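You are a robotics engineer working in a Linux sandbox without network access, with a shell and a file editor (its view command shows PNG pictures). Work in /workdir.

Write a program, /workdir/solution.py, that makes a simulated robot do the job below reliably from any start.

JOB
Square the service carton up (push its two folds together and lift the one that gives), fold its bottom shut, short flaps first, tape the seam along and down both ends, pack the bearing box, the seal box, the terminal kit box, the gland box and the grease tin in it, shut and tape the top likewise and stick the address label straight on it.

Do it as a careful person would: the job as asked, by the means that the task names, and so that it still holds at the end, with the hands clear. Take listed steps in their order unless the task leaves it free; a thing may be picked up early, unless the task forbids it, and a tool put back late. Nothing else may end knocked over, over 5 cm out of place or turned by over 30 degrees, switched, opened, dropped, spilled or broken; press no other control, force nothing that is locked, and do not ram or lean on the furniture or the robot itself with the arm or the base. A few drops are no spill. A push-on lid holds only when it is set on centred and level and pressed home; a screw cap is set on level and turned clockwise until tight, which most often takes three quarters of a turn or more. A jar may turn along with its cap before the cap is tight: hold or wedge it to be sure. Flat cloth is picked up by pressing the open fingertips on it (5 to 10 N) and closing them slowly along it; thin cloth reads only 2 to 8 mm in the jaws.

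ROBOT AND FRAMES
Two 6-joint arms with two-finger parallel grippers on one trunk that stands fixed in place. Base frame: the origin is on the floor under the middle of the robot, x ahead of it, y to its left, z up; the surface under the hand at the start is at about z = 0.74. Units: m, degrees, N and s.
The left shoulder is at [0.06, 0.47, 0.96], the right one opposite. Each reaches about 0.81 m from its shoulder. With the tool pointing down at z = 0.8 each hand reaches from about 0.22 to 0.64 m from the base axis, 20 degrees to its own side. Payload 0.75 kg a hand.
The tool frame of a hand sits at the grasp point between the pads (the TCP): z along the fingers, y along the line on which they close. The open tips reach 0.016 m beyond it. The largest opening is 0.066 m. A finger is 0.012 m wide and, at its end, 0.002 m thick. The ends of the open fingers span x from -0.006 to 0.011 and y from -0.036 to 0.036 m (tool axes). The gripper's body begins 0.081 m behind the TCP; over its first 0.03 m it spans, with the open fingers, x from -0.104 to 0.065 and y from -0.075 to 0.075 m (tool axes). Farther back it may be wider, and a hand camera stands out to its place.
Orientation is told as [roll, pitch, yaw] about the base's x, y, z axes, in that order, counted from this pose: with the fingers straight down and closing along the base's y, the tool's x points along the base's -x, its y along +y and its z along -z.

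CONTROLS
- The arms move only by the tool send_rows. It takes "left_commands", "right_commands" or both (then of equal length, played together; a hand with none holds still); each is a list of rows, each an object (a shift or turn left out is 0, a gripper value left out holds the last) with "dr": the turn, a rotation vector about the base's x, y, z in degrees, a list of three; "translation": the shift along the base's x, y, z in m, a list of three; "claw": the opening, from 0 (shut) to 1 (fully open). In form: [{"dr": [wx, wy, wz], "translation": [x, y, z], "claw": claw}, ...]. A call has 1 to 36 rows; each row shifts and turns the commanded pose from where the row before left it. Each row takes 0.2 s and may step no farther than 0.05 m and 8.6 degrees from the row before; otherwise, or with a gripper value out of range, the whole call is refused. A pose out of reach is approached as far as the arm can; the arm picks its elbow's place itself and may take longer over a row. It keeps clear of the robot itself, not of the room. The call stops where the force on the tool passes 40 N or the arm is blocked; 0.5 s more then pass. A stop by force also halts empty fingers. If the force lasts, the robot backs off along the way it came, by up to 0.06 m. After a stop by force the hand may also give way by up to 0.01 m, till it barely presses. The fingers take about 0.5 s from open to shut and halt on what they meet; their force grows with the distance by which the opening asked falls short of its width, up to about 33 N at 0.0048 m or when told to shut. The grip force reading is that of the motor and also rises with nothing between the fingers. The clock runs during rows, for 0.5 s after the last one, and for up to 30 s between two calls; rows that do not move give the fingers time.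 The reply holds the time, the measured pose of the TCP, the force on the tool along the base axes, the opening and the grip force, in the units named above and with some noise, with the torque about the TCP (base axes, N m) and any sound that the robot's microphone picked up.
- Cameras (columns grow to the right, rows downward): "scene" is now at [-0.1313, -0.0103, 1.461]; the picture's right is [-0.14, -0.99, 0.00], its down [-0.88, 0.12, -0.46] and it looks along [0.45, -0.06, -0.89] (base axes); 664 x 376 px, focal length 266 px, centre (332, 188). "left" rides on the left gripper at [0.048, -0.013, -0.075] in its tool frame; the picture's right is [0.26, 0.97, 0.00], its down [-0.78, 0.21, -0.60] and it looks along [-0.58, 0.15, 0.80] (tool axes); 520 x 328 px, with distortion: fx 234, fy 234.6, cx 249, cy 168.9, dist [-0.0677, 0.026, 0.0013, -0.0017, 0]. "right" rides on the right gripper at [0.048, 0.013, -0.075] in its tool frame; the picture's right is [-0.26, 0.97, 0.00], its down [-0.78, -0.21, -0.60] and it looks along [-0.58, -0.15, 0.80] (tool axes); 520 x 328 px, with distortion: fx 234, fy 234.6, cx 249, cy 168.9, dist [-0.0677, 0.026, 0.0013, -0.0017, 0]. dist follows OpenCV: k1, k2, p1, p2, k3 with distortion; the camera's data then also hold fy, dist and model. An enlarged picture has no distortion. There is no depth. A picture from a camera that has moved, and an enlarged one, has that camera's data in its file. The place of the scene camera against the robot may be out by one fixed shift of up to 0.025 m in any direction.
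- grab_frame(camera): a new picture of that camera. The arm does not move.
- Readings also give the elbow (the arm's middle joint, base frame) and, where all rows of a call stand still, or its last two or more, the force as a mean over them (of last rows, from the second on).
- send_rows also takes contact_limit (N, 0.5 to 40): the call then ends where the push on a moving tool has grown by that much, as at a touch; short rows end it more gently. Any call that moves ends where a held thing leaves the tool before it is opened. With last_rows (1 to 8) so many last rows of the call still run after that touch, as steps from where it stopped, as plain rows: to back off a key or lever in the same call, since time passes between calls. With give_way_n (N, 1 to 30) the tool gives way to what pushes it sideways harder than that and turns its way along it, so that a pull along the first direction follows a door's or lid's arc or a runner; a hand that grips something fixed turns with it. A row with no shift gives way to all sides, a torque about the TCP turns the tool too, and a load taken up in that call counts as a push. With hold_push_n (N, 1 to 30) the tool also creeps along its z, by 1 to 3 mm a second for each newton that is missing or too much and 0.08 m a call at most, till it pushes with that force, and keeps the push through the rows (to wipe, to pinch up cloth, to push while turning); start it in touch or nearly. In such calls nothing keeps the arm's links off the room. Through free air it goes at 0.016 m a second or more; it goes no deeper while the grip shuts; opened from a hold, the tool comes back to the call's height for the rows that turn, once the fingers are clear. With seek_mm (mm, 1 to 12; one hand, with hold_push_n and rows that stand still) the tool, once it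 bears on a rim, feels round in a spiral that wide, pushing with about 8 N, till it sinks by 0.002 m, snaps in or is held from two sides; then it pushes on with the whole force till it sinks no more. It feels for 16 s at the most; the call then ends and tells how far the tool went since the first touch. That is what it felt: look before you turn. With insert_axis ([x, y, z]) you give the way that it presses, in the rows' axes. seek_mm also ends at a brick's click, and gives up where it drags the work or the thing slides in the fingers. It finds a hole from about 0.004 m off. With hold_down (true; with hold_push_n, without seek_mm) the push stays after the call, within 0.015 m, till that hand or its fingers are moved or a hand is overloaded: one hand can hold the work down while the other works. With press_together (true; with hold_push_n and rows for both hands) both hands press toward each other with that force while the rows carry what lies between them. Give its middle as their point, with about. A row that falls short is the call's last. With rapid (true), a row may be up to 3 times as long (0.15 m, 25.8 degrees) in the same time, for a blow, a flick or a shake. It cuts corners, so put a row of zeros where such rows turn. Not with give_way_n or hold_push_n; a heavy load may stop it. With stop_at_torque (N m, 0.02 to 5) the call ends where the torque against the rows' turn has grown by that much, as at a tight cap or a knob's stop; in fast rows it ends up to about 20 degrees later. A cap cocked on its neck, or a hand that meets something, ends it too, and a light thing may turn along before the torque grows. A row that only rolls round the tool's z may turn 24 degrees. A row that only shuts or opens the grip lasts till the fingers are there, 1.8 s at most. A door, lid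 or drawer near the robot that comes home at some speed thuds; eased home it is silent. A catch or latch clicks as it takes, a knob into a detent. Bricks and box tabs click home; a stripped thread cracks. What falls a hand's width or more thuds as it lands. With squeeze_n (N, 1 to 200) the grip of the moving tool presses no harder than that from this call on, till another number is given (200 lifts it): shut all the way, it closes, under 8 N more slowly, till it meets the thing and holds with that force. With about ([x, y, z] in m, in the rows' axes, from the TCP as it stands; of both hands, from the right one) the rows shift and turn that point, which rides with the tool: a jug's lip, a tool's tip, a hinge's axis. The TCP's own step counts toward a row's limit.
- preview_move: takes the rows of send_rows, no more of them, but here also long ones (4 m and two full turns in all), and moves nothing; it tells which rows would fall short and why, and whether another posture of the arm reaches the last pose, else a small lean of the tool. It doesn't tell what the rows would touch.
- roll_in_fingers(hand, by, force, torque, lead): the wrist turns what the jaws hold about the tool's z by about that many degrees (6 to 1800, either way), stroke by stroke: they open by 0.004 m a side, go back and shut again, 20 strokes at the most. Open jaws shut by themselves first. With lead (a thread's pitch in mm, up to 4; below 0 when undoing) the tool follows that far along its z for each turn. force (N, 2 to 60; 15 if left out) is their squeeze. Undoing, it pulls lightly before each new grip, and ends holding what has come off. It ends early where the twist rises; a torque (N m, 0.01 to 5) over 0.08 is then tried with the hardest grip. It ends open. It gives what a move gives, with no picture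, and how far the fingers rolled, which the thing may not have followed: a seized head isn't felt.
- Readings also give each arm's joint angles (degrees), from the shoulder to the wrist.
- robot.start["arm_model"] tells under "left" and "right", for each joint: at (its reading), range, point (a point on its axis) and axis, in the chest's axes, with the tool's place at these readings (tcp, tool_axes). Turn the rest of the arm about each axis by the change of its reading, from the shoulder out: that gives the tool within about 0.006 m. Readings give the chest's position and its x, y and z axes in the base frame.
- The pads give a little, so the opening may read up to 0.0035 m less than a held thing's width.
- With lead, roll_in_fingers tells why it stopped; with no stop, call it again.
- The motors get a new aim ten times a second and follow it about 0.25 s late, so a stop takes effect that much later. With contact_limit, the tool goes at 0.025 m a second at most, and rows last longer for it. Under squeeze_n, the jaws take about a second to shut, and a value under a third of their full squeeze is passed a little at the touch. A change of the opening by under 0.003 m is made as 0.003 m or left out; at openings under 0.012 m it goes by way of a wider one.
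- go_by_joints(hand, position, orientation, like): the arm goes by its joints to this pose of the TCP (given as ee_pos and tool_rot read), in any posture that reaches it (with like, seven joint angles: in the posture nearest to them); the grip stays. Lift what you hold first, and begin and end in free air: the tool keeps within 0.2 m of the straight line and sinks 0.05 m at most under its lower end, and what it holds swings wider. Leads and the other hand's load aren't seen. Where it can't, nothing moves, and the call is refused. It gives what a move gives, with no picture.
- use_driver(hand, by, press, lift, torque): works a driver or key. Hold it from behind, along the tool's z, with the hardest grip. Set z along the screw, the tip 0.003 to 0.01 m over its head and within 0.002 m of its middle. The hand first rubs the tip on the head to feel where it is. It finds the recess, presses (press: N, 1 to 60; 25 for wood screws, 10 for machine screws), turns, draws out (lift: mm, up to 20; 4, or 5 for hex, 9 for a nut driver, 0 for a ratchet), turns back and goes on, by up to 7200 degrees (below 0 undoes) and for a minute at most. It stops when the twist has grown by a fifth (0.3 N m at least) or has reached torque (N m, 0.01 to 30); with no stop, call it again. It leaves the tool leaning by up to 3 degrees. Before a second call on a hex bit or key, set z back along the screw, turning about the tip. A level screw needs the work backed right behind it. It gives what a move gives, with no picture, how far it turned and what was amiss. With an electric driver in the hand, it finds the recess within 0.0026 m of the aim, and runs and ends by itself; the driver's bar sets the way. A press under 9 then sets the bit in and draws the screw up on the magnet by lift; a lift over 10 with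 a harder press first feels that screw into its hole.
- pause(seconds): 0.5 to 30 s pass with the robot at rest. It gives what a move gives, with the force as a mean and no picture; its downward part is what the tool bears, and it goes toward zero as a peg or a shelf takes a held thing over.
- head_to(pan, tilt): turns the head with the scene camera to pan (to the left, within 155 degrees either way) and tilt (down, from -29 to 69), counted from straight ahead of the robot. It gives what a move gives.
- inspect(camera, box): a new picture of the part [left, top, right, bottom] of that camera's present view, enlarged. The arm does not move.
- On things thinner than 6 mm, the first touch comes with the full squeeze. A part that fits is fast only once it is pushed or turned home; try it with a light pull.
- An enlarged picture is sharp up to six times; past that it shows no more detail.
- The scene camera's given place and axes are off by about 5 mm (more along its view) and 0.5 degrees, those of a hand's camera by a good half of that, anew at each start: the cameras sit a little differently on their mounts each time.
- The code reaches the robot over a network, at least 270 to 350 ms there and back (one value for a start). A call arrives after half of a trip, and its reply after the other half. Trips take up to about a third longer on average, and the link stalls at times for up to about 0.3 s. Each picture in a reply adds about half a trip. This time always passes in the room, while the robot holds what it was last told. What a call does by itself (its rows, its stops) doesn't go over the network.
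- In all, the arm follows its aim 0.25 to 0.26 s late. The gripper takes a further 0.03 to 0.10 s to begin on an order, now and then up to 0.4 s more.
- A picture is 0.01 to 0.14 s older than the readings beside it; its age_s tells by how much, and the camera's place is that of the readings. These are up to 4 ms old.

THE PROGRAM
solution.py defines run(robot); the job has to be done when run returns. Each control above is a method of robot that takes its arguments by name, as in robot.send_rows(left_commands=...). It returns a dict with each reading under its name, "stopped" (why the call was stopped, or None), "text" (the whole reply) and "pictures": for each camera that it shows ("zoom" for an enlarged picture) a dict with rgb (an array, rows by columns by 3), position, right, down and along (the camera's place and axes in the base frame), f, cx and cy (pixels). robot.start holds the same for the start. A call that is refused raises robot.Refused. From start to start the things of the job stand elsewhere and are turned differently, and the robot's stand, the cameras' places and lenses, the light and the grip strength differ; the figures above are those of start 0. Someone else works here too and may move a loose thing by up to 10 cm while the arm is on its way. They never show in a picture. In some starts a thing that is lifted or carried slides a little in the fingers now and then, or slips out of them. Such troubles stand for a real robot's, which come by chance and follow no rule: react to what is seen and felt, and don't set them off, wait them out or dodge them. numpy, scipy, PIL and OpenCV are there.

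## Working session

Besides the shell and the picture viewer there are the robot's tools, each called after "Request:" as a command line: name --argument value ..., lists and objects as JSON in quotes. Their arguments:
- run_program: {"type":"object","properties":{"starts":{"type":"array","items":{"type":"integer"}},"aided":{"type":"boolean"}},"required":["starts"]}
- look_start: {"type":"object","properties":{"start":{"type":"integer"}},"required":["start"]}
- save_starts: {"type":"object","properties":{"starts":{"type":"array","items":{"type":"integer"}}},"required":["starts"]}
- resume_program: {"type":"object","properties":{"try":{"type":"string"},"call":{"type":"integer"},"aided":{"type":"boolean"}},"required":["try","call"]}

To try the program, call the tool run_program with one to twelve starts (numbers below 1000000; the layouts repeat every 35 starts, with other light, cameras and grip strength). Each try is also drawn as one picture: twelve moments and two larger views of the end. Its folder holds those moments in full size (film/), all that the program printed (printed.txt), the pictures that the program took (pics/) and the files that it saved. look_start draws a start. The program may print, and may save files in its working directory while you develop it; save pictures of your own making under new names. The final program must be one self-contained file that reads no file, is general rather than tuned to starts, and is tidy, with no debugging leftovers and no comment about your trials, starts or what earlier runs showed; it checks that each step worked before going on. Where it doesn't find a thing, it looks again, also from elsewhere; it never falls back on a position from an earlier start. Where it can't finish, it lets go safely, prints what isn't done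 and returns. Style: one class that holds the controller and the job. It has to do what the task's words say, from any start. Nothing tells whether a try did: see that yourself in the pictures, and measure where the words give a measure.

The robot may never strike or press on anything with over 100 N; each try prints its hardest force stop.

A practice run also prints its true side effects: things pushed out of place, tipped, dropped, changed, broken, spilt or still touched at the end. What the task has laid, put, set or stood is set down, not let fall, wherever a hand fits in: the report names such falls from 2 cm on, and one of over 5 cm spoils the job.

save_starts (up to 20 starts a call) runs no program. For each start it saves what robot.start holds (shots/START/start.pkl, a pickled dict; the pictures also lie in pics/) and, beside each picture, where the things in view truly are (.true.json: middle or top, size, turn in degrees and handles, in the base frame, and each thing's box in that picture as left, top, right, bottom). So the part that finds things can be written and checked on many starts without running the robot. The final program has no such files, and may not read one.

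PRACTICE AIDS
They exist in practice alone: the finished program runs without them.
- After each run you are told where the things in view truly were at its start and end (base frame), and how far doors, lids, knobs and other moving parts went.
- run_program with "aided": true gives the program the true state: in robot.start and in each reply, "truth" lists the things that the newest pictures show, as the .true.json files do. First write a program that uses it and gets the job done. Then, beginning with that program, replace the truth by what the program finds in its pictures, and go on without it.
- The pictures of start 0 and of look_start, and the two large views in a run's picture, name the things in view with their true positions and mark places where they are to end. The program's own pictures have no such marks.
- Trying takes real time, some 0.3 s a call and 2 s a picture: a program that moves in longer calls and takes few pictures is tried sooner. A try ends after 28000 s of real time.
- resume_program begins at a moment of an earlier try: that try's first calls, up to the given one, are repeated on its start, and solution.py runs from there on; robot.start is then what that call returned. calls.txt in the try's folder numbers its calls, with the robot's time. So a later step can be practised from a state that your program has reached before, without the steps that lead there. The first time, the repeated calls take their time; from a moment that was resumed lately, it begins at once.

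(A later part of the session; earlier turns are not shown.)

```bash
cd /workdir; cat > tools_truth.py <<'EOF'
import json,glob,sys,pickle
import numpy as np
for s in range(25):
    T={}
    for c in ('scene','left','right'):
        try: d=json.load(open(f'shots/{s}/pics/000_{c}.true.json'))
        except: continue
        for t in d['things']: T[t['name']]=t
    print('---',s)
    for n,t in T.items():
        if 'flap' in n: continue
        print('  ',n,t.get('centre',t.get('top')),t.get('size',''),t.get('yaw',''),t.get('pivot',''),t.get('now',''),t.get('handles',''))
EOF
python3 tools_truth.py | head -150
```

```text
--- 0
   bearing box [0.347, 0.21, 0.757] [0.052, 0.052, 0.034] 73.0   
   service carton inside [0.339, 0.016, 0.828] [0.228, 0.158] -87.0   
   seal box [0.31, 0.312, 0.752] [0.045, 0.06, 0.024] -159.0   
   terminal kit box [0.528, 0.229, 0.758] [0.05, 0.078, 0.036] 2.0   
   gland box [0.412, 0.328, 0.756] [0.048, 0.07, 0.032] 60.0   
   grease tin [0.404, -0.306, 0.758] [0.051, 0.051, 0.037] -88.0   
   address label [0.528, 0.359, 0.815] [0.076, 0.114, 0.0] -75.0   
   service carton left wall [0.381, 0.053, 0.749]   [0.386, -0.032, 0.75] 2.0 
   service carton back wall [0.392, -0.151, 0.752]   [0.398, -0.271, 0.75] 178.0 
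   label feeder [0.554, 0.365, 0.777] [0.12, 0.118, 0.075] -75.0   
--- 1
   service carton [0.436, -0.015, 0.742] [0.24, 0.101, 0.004] -88.0   
   bearing box [0.27, 0.386, 0.757] [0.052, 0.052, 0.034] 71.0   
   service carton inside [0.391, -0.016, 0.828] [0.228, 0.158] -88.0   
   seal box [0.282, 0.242, 0.752] [0.045, 0.06, 0.024] 47.0   
   terminal kit box [0.392, 0.251, 0.758] [0.05, 0.078, 0.036] 99.0   
   gland box [0.41, 0.327, 0.756] [0.048, 0.07, 0.032] -100.0   
   grease tin [0.256, -0.391, 0.758] [0.051, 0.051, 0.037] -98.0   
   address label [0.508, 0.214, 0.815] [0.076, 0.114, 0.0] -101.0   
   service carton back wall [0.442, -0.185, 0.752]   [0.445, -0.305, 0.75] 178.0 
   service carton left wall [0.435, 0.02, 0.749]   [0.438, -0.065, 0.75] 2.0 
--- 2
   bearing box [0.321, 0.499, 0.757] [0.052, 0.052, 0.034] -175.0   
   service carton inside [0.422, 0.106, 0.828] [0.228, 0.158] -104.0   
   seal box [0.508, 0.298, 0.752] [0.045, 0.06, 0.024] 95.0   
   terminal kit box [0.341, 0.29, 0.758] [0.05, 0.078, 0.036] -121.0   
   gland box [0.439, 0.484, 0.756] [0.048, 0.07, 0.032] -119.0   
   grease tin [0.361, -0.211, 0.758] [0.051, 0.051, 0.037] -87.0   
   address label [0.607, 0.398, 0.815] [0.076, 0.114, 0.0] -107.0   
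   service carton back wall [0.423, -0.07, 0.752]   [0.394, -0.186, 0.75] 178.0 
   service carton left wall [0.474, 0.129, 0.749]   [0.453, 0.047, 0.75] 2.0 
   label feeder [0.632, 0.39, 0.777] [0.12, 0.118, 0.075] -107.0   
--- 3
   service carton [0.383, -0.044, 0.742] [0.24, 0.101, 0.004] -78.0   
   bearing box [0.301, 0.198, 0.757] [0.052, 0.052, 0.034] -79.0   
   service carton inside [0.34, -0.054, 0.828] [0.228, 0.158] -78.0   
   seal box [0.471, 0.362, 0.752] [0.045, 0.06, 0.024] 91.0   
   terminal kit box [0.399, 0.159, 0.758] [0.05, 0.078, 0.036] 70.0   
   gland box [0.325, 0.336, 0.756] [0.048, 0.07, 0.032] -97.0   
   grease tin [0.258, -0.345, 0.758] [0.051, 0.051, 0.037] -90.0   
   address label [0.568, 0.11, 0.815] [0.076, 0.114, 0.0] -59.0   
   service carton left wall [0.376, -0.01, 0.749]   [0.394, -0.093, 0.75] 2.0 
   service carton back wall [0.42, -0.21, 0.752]   [0.445, -0.327, 0.75] 178.0 
--- 4
   service carton [0.403, 0.017, 0.742] [0.24, 0.101, 0.004] -98.0   
   bearing box [0.237, 0.078, 0.757] [0.052, 0.052, 0.034] 92.0   
   service carton inside [0.359, 0.024, 0.828] [0.228, 0.158] -98.0   
   seal box [0.306, 0.234, 0.752] [0.045, 0.06, 0.024] 57.0   
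   terminal kit box [0.421, 0.223, 0.758] [0.05, 0.078, 0.036] 55.0   
   gland box [0.389, 0.332, 0.756] [0.048, 0.07, 0.032] -64.0   
   grease tin [0.282, -0.336, 0.758] [0.051, 0.051, 0.037] -59.0   
   address label [0.566, 0.184, 0.815] [0.076, 0.114, 0.0] -82.0   
   parcel tape roll [0.44, 0.465, 0.764] [0.108, 0.108, 0.048] -90.0   
   label feeder [0.592, 0.188, 0.777] [0.12, 0.118, 0.075] -82.0   
   service carton left wall [0.408, 0.052, 0.749]   [0.396, -0.032, 0.75] 2.0 
   service carton back wall [0.379, -0.151, 0.752]   [0.362, -0.27, 0.75] 178.0 
--- 5
   service carton [0.438, -0.051, 0.742] [0.24, 0.101, 0.004] -90.0   
   bearing box [0.411, 0.154, 0.757] [0.052, 0.052, 0.034] 45.0   
   service carton inside [0.393, -0.051, 0.828] [0.228, 0.158] -90.0   
   seal box [0.429, 0.295, 0.752] [0.045, 0.06, 0.024] 166.0   
   terminal kit box [0.554, 0.199, 0.758] [0.05, 0.078, 0.036] -22.0   
   gland box [0.598, 0.343, 0.756] [0.048, 0.07, 0.032] 84.0   
   grease tin [0.47, -0.403, 0.758] [0.051, 0.051, 0.037] -115.0   
   address label [0.664, 0.208, 0.815] [0.076, 0.114, 0.0] -82.0   
   parcel tape roll [0.54, 0.465, 0.764] [0.108, 0.108, 0.048] -90.0   
   label feeder [0.69, 0.211, 0.777] [0.12, 0.118, 0.075] -82.0   
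   service carton left wall [0.438, -0.016, 0.749]   [0.438, -0.101, 0.75] 2.0 
   service carton back wall [0.438, -0.221, 0.752]   [0.437, -0.341, 0.75] 178.0 
--- 6
   service carton [0.417, -0.001, 0.742] [0.24, 0.101, 0.004] -99.0   
   bearing box [0.415, 0.254, 0.757] [0.052, 0.052, 0.034] -90.0   
   service carton inside [0.373, 0.006, 0.828] [0.228, 0.158] -99.0   
   seal box [0.491, 0.376, 0.752] [0.045, 0.06, 0.024] -146.0   
   terminal kit box [0.615, 0.081, 0.758] [0.05, 0.078, 0.036] 119.0   
   gland box [0.328, 0.357, 0.756] [0.048, 0.07, 0.032] -91.0   
   grease tin [0.303, -0.321, 0.758] [0.051, 0.051, 0.037] -98.0   
   address label [0.622, 0.298, 0.815] [0.076, 0.114, 0.0] -96.0   
   service carton back wall [0.391, -0.169, 0.752]   [0.372, -0.287, 0.75] 178.0 
   service carton left wall [0.422, 0.034, 0.749]   [0.409, -0.05, 0.75] 2.0 
   label feeder [0.648, 0.295, 0.777] [0.12, 0.118, 0.075] -96.0   
   parcel tape roll [0.49, 0.515, 0.764] [0.108, 0.108, 0.048] -90.0   
--- 7
   service carton [0.382, -0.019, 0.742] [0.24, 0.101, 0.004] -77.0   
   bearing box [0.423, 0.303, 0.757] [0.052, 0.052, 0.034] 73.0   
   service carton inside [0.338, -0.029, 0.828] [0.228, 0.158] -77.0   
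   seal box [0.326, 0.26, 0.752] [0.045, 0.06, 0.024] 171.0   
   terminal kit box [0.567, 0.087, 0.758] [0.05, 0.078, 0.036] 3.0   
   gland box [0.33, 0.166, 0.756] [0.048, 0.07, 0.032] 176.0   
   grease tin [0.308, -0.379, 0.758] [0.051, 0.051, 0.037] -93.0   
   address label [0.512, 0.317, 0.815] [0.076, 0.114, 0.0] -92.0   
   service carton back wall [0.42, -0.184, 0.752]   [0.447, -0.301, 0.75] 178.0 
   service carton left wall [0.374, 0.015, 0.749]   [0.393, -0.067, 0.75] 2.0 
--- 8
   service carton [0.36, 0.01, 0.742] [0.24, 0.101, 0.004] -90.0   
   bearing box [0.323, 0.222, 0.757] [0.052, 0.052, 0.034] -94.0   
   service carton inside [0.315, 0.01, 0.828] [0.228, 0.158] -90.0   
   seal box [0.372, 0.327, 0.752] [0.045, 0.06, 0.024] 172.0   
   terminal kit box [0.452, 0.225, 0.758] [0.05, 0.078, 0.036] 142.0   
   gland box [0.493, 0.373, 0.756] [0.048, 0.07, 0.032] -169.0   
   grease tin [0.309, -0.328, 0.758] [0.051, 0.051, 0.037] -105.0   
   address label [0.601, 0.214, 0.815] [0.076, 0.114, 0.0] -111.0   
   parcel tape roll [0.49, 0.515, 0.764] [0.108, 0.108, 0.048] -90.0   
   service carton left wall [0.36, 0.045, 0.749]   [0.36, -0.04, 0.75] 2.0 
   service carton back wall [0.36, -0.16, 0.752]   [0.36, -0.28, 0.75] 178.0 
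--- 9
   service carton [0.416, 0.115, 0.742] [0.24, 0.101, 0.004] -93.0   
   bearing box [0.29, 0.298, 0.757] [0.052, 0.052, 0.034] 166.0   
   service carton inside [0.371, 0.117, 0.828] [0.228, 0.158] -93.0   
   seal box [0.444, 0.499, 0.752] [0.045, 0.06, 0.024] 100.0   
   terminal kit box [0.435, 0.296, 0.758] [0.05, 0.078, 0.036] -77.0   
   gland box [0.28, 0.415, 0.756] [0.048, 0.07, 0.032] 21.0   
   grease tin [0.256, -0.265, 0.758] [0.051, 0.051, 0.037] -93.0   
   address label [0.554, 0.356, 0.815] [0.076, 0.114, 0.0] -69.0   
   service carton back wall [0.406, -0.055, 0.752]   [0.399, -0.175, 0.75] 178.0 
   service carton left wall [0.418, 0.15, 0.749]   [0.413, 0.065, 0.75] 2.0 
--- 10
   bearing box [0.328, 0.156, 0.757] [0.052, 0.052, 0.034] -68.0   
   service carton inside [0.407, -0.087, 0.828] [0.228, 0.158] -104.0   
   seal box [0.343, 0.243, 0.752] [0.045, 0.06, 0.024] -69.0   
   terminal kit box [0.448, 0.191, 0.758] [0.05, 0.078, 0.036] 81.0   
   gland box [0.634, 0.267, 0.756] [0.048, 0.07, 0.032] 133.0   
   grease tin [0.3, -0.436, 0.758] [0.051, 0.051, 0.037] -89.0   
   address label [0.576, 0.138, 0.815] [0.076, 0.114, 0.0] -95.0   
   service carton back wall [0.411, -0.262, 0.752]   [0.382, -0.379, 0.75] 178.0 
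   service carton left wall [0.459, -0.063, 0.749]   [0.439, -0.146, 0.75] 2.0 
   parcel tape roll [0.49, 0.415, 0.764] [0.108, 0.108, 0.048] -90.0   
--- 11
   service carton [0.34, -0.015, 0.742] [0.24, 0.101, 0.004] -90.0   
   bearing box [0.23, 0.175, 0.757] [0.052, 0.052, 0.034] -86.0   
   service carton inside [0.295, -0.015, 0.828] [0.228, 0.158] -90.0   
   seal box [0.324, 0.357, 0.752] [0.045, 0.06, 0.024] -162.0   
   terminal kit box [0.376, 0.165, 0.758] [0.05, 0.078, 0.036] -170.0   
   gland box [0.255, 0.261, 0.756] [0.048, 0.07, 0.032] -92.0   
   grease tin [0.22, -0.37, 0.758] [0.051, 0.051, 0.037] -90.0   
   address label [0.49, 0.23, 0.815] [0.076, 0.114, 0.0] -90.0   
   service carton left wall [0.34, 0.02, 0.749]   [0.34, -0.065, 0.75] 2.0 
   service carton back wall [0.34, -0.185, 0.752]   [0.34, -0.305, 0.75] 178.0 
   label feeder [0.516, 0.23, 0.777] [0.12, 0.118, 0.075] -90.0   
--- 12
   service carton [0.446, 0.031, 0.742] [0.24, 0.101, 0.004] -102.0   
   bearing box [0.272, 0.27, 0.757] [0.052, 0.052, 0.034] 100.0   
   service carton inside [0.403, 0.041, 0.828] [0.228, 0.158] -102.0   
   seal box [0.377, 0.403, 0.752] [0.045, 0.06, 0.024] -51.0   
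   terminal kit box [0.421, 0.272, 0.758] [0.05, 0.078, 0.036] 141.0   
   gland box [0.274, 0.358, 0.756] [0.048, 0.07, 0.032] -54.0   
   grease tin [0.269, -0.336, 0.758] [0.051, 0.051, 0.037] -92.0   
   address label [0.538, 0.267, 0.815] [0.076, 0.114, 0.0] -114.0   
   parcel tape roll [0.44, 0.515, 0.764] [0.108, 0.108, 0.048] -90.0   Exception ignored on flushing sys.stdout:
BrokenPipeError: [Errno 32] Broken pipe
```

```bash
cd /workdir; mkdir -p dev; python3 - <<'EOF'
import pickle,numpy as np,cv2
def warp(p,z=0.74):
    # top-down view: x up, y left
    xs=np.linspace(0.95,0.05,300); ys=np.linspace(0.8,-0.8,533)
    X,Y=np.meshgrid(xs,ys,indexing='ij')
    P=np.stack([X,Y,np.full_like(X,z)],-1)-p['position']
    d=P@p['along']
    u=p['cx']+p['f']*(P@p['right'])/d; v=p['cy']+p['f']*(P@p['down'])/d
    return cv2.remap(p['rgb'],u.astype('f4'),v.astype('f4'),cv2.INTER_CUBIC)
for k in range(2):
    ims=[]
    for s in range(12*k,12*k+12):
        d=pickle.load(open(f'shots/{s}/start.pkl','rb'))
        im=warp(d['pictures']['scene']).copy()
        cv2.putText(im,str(s),(5,20),0,0.7,(255,0,0),2)
        ims.append(im)
    M=np.vstack([np.hstack(ims[i*3:i*3+3]) for i in range(4)])
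    cv2.imwrite(f'dev/m{k}.png',M[:,:,::-1])
EOF
```

```text
(no output)
```

View /workdir/dev/m0.png

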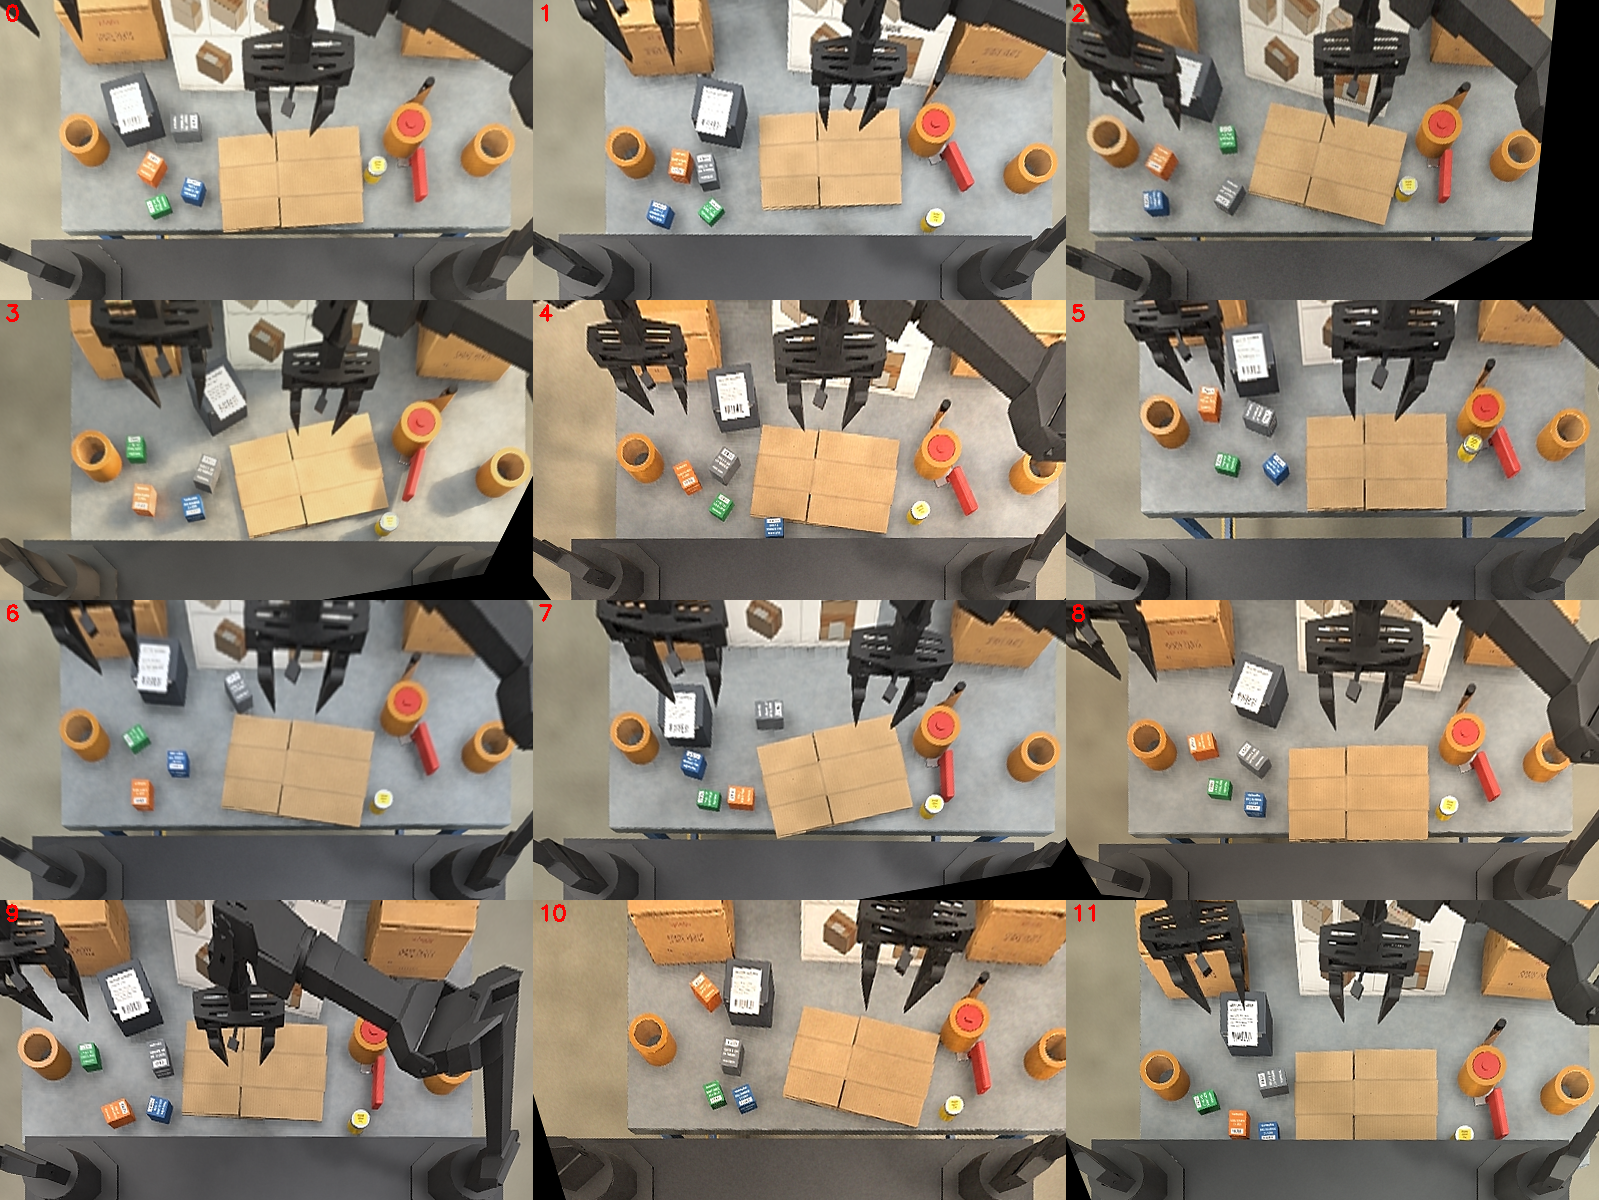

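View /workdir/dev/m1.png

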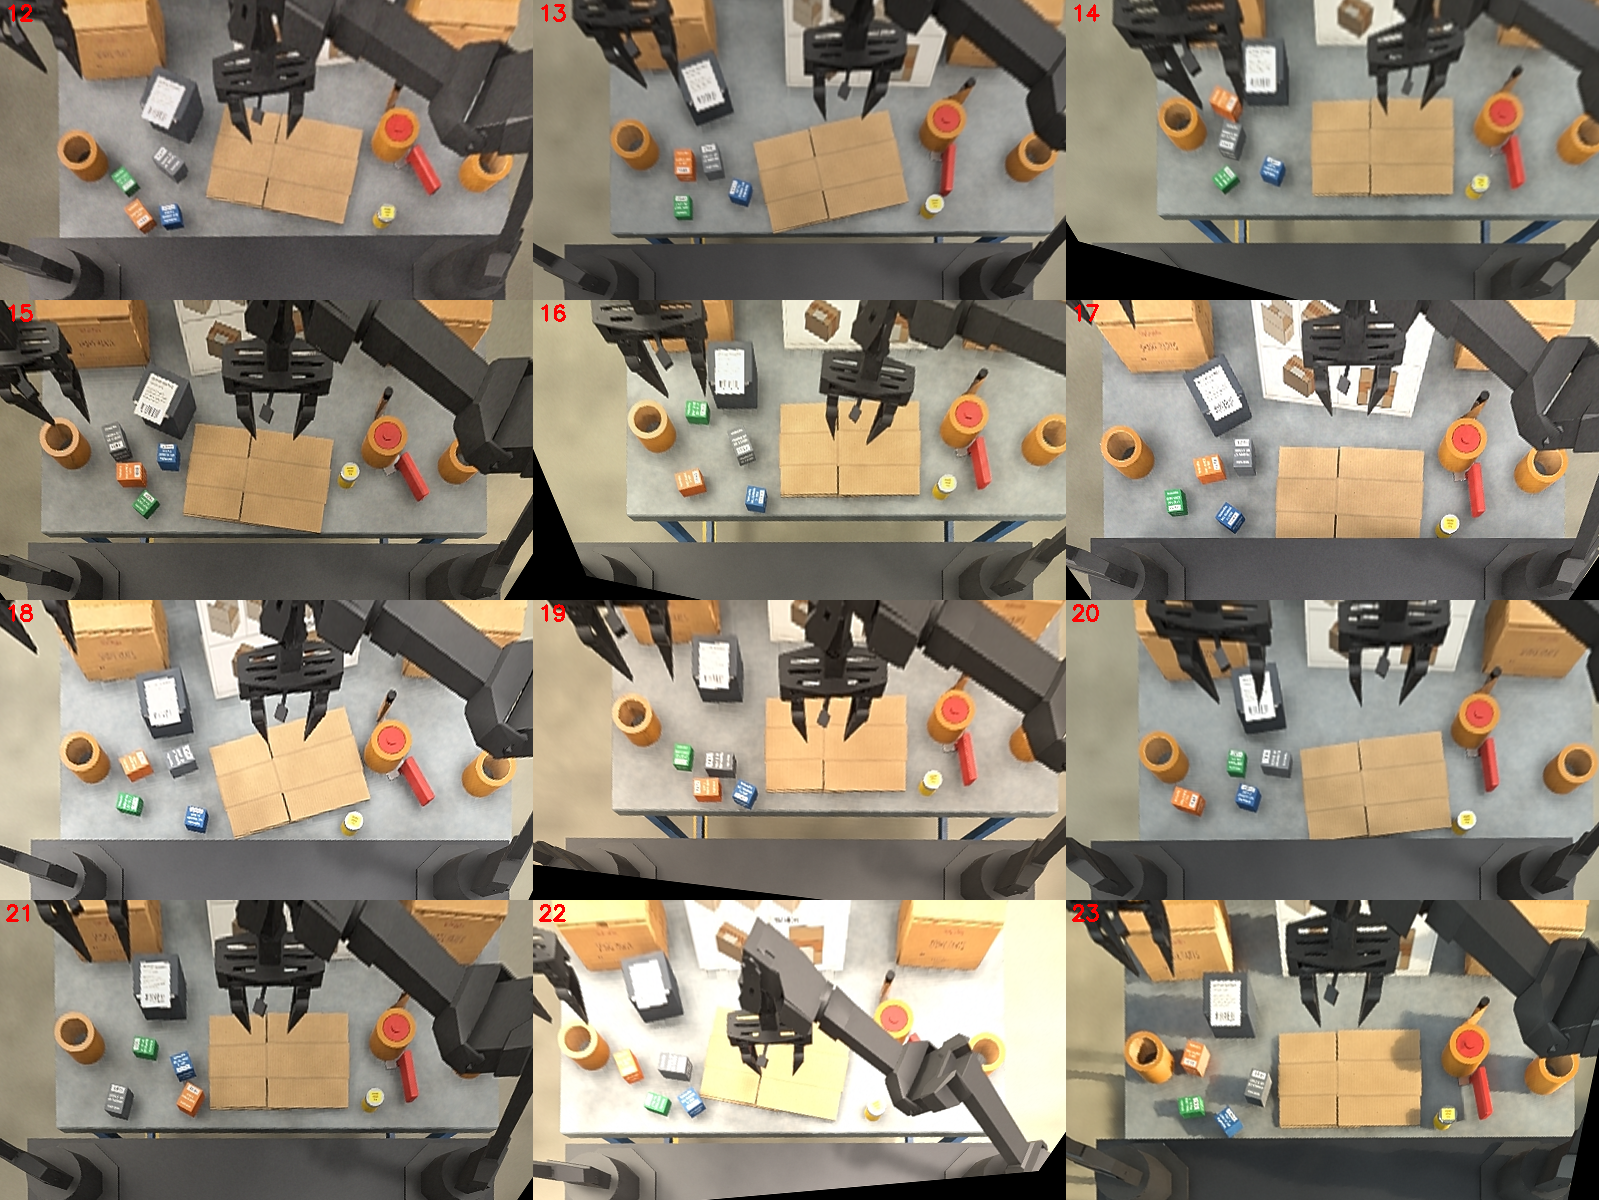

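```bash
cd /workdir; cat > solution.py <<'EOF'
import numpy as np, json, os, sys, time
from PIL import Image
from scipy.spatial.transform import Rotation as Rot
R0=np.diag([-1.,1,-1])
def rot(rpy): return Rot.from_euler('xyz',rpy,degrees=True).as_matrix()@R0
def run(robot):
    print(os.getcwd(), os.listdir('.'), [a for a in dir(robot) if not a.startswith('_')])
    s=robot.start
    cmd={h:[np.array(s[h+'_ee_pos']),rot(s[h+'_tool_rot'])] for h in ('left','right')}
    def mv(h,p,rpy,claw=None):
        R=rot(rpy); d=np.array(p)-cmd[h][0]; w=Rot.from_matrix(R@cmd[h][1].T).as_rotvec(degrees=True)
        n=int(max(np.linalg.norm(d)/0.03,np.linalg.norm(w)/7))+1
        row={'translation':list(d/n),'dr':list(w/n)}
        if claw is not None: row['claw']=claw
        t=time.time()
        r=robot.send_rows(**{h+'_commands':[row]*n+[{}]*2})
        cmd[h]=[np.array(p),R]
        print(h,p,rpy,'->',r[h+'_ee_pos'],r[h+'_tool_rot'],r[h+'_ft_force'],r[h+'_joint angles'],r['stopped'],n,round(time.time()-t,2))
        return r
    r=robot.preview_move(right_commands=[{'translation':[0.6,0,0]}]); print(r)
    r=robot.preview_move(right_commands=[{'translation':[0.01,0,0]}]); print(r)
    mv('left',[0.25,0.55,1.1],[0,0,0])
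    mv('right',[0.42,-0.40,0.95],[0,0,0])
    for i in range(3):
        r=robot.send_rows(right_commands=[{}]); print(r['right_ee_pos'],r['right_tool_rot'])
    mv('right',[0.36,-0.40,0.92],[0,20,0])
    robot.grab_frame(camera='right')
    mv('right',[0.52,-0.40,0.90],[0,35,0])
    robot.grab_frame(camera='right')
    robot.inspect(camera='right',box=[130,40,390,204])
    robot.head_to(pan=0,tilt=50)
    robot.inspect(camera='scene',box=[265,105,385,165])
    robot.inspect(camera='scene',box=[265,90,385,135])
    robot.inspect(camera='scene',box=[400,60,560,190])
EOF
```

```text
(no output)
```

Request:
run_program --starts '[0]'

```text
start 0: the program ran to its end; ended at 19 s after 16 calls; force stops 0; side effects: none; picture: runs/005_start0/film.png
truly, at the start (base frame, m): bearing box middle [0.347, 0.21, 0.757], turned 73.0 degrees; service carton inside top [0.339, 0.016, 0.828], turned -87.0 degrees; seal box middle [0.31, 0.312, 0.752], turned -159.0 degrees; terminal kit box middle [0.528, 0.229, 0.758], turned 2.0 degrees; gland box middle [0.412, 0.328, 0.756], turned 60.0 degrees; grease tin middle [0.404, -0.306, 0.758], turned -88.0 degrees; address label middle [0.528, 0.359, 0.815], turned -75.0 degrees; service carton front bottom flap middle [0.289, 0.013, 0.742], turned to 0.0 degrees (shut 90.0, open 0.0); service carton left bottom flap middle [0.291, 0.049, 0.749], turned to 0.0 degrees (shut 90.0, open 0.0); service carton back bottom flap middle [0.298, -0.156, 0.752], turned to 0.0 degrees (shut 90.0, open 0.0); service carton left wall middle [0.381, 0.053, 0.749], turned to 2.0 degrees (shut 90.0, open 0.0); service carton back wall middle [0.392, -0.151, 0.752], turned to 178.0 degrees (shut 90.0, open 0.0);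 label feeder middle [0.554, 0.365, 0.777], turned -75.0 degrees; service carton front top flap middle [0.477, 0.023, 0.742], turned to 0.0 degrees (shut 90.0, open 0.0); service carton left top flap middle [0.471, 0.058, 0.749], turned to 0.0 degrees (shut 90.0, open 0.0); service carton back top flap middle [0.485, -0.147, 0.752], turned to 0.0 degrees (shut 90.0, open 0.0)
truly, at the end (base frame, m): bearing box middle [0.347, 0.21, 0.757], turned 73.0 degrees; service carton inside top [0.339, 0.016, 0.828], turned -87.0 degrees; seal box middle [0.31, 0.312, 0.752], turned -159.0 degrees; terminal kit box middle [0.528, 0.229, 0.758], turned 2.0 degrees; gland box middle [0.412, 0.328, 0.756], turned 60.0 degrees; grease tin middle [0.404, -0.306, 0.758], turned -88.0 degrees; address label middle [0.528, 0.359, 0.815], turned -75.0 degrees; red tape gun middle [0.466, -0.4, 0.769], turned 5.0 degrees; parcel tape roll middle [0.45, -0.615, 0.764], turned -90.0 degrees; service carton right top flap middle [0.483, -0.182, 0.745], turned to -0.0 degrees (shut 90.0, open 0.0); service carton right wall middle [0.394, -0.187, 0.745], turned to 2.0 degrees (shut 90.0, open 0.0); service carton back top flap middle [0.485, -0.147, 0.752], turned to 0.0 degrees (shut 90.0, open 0.0); service carton back wall middle [0.392, -0.151, 0.752], turned to 178.0 degrees (shut 90.0, open 0.0); sealed parcel middle [0.82, -0.51, 0.795], turned -94.0 degrees; service carton back bottom flap middle [0.298, -0.156, 0.752], turned to 0.0 degrees (shut 90.0, open 0.0); parcel tape roll middle [0.49, 0.515, 0.764], turned -90.0 degrees
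truly, parts that move: service carton front bottom flap turns from 90 (shut) to 0 (open) degrees: 0 at the start, 0 to 0 on the way, 0 at the end; service carton left bottom flap turns from 90 (shut) to 0 (open) degrees: 0 at the start, 0 to 0 on the way, 0 at the end; service carton back bottom flap turns from 90 (shut) to 0 (open) degrees: 0 at the start, 0 to 0 on the way, 0 at the end; service carton left wall turns from 90 (shut) to 0 (open) degrees: 2 at the start, 2 to 2 on the way, 2 at the end; service carton back wall turns from 90 (shut) to 0 (open) degrees: 178 at the start, 178 to 178 on the way, 178 at the end; service carton front top flap turns from 90 (shut) to 0 (open) degrees: 0 at the start, 0 to 0 on the way, 0 at the end; service carton left top flap turns from 90 (shut) to 0 (open) degrees: 0 at the start, 0 to 0 on the way, 0 at the end; service carton back top flap turns from 90 (shut) to 0 (open) degrees: 0 at the start, 0 to 0 on the way, 0 at the end
/workdir/runs/005_start0 ['.link', 'solution.py', 'printed.txt', 'pics'] ['Refused', 'start']
{'stopped': None, 'text': 'right hand would fall short: row 1 (row 1: the arm is stretched; short by 0.475 m and 0.0 degrees; no clear posture reaches the last pose from here)', 'right hand would fall short': 'row 1 (row 1: the arm is stretched; short by 0.475 m and 0.0 degrees; no clear posture reaches the last pose from here)', 'pictures': {}}
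{'stopped': None, 'text': 'every row is in reach', 'every row is in reach': '', 'pictures': {}}
left [0.25, 0.55, 1.1] [0, 0, 0] -> [0.2509, 0.5512, 1.1028] [-0.2, -0.3, 0.0] [6.3, 1.2, 3.8] [-23.3, -28.1, 0.0, 108.5, 0.3, 99.4, -23.3] None 9 0.79
right [0.42, -0.4, 0.95] [0, 0, 0] -> [0.4168, -0.4007, 0.9545] [0.4, 0.1, -0.2] [-3.6, -0.3, 2.1] [10.7, 4.2, 0.0, 105.4, 0.5, 70.5, 10.7] None 13 0.98
[0.4169, -0.4007, 0.9545] [0.4, 0.1, -0.2]
[0.4169, -0.4006, 0.9544] [0.5, 0.1, -0.2]
[0.417, -0.4006, 0.9543] [0.5, 0.1, -0.2]
right [0.36, -0.4, 0.92] [0, 20, 0] -> [0.3599, -0.3986, 0.9263] [0.8, 19.4, -0.1] [1.5, -0.5, 2.0] [10.6, 8.6, 0.0, 107.7, 4.4, 82.7, 9.5] None 3 0.57
right [0.52, -0.4, 0.9] [0, 35, 0] -> [0.5171, -0.3987, 0.9004] [0.9, 35.3, 0.2] [-20.6, -2.8, -0.8] [6.8, 53.9, 0.0, 40.8, 5.5, 120.2, 8.2] None 6 0.92
```

```bash
cd /workdir; ls runs/005_start0/pics; cat > dev/mont.py <<'EOF'
import sys,cv2,glob,numpy as np,os
# usage: mont.py out cols scale files...
out=sys.argv[1]; cols=int(sys.argv[2]); sc=float(sys.argv[3]); fs=sys.argv[4:]
ims=[]
for f in fs:
    im=cv2.imread(f); im=cv2.resize(im,None,fx=sc,fy=sc,interpolation=cv2.INTER_AREA if sc<1 else cv2.INTER_CUBIC)
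    cv2.putText(im,os.path.basename(f)[:-4],(3,13),0,0.45,(0,0,255),1); ims.append(im)
H=max(i.shape[0] for i in ims); W=max(i.shape[1] for i in ims)
rows=(len(ims)+cols-1)//cols
M=np.zeros((rows*H,cols*W,3),'u1')
for k,i in enumerate(ims): M[k//cols*H:k//cols*H+i.shape[0],k%cols*W:k%cols*W+i.shape[1]]=i
cv2.imwrite(out,M)
EOF
python3 dev/mont.py dev/v.png 2 1 $(ls runs/005_start0/pics/*.png | tail -6)
```

```text
000_left.json
000_left.png
000_right.json
000_right.png
000_scene.json
000_scene.png
010_right.json
010_right.png
013_right.json
013_right.png
014_zoom.json
014_zoom.png
016_zoom.json
016_zoom.png
018_zoom.json
018_zoom.png
019_zoom.json
019_zoom.png
```

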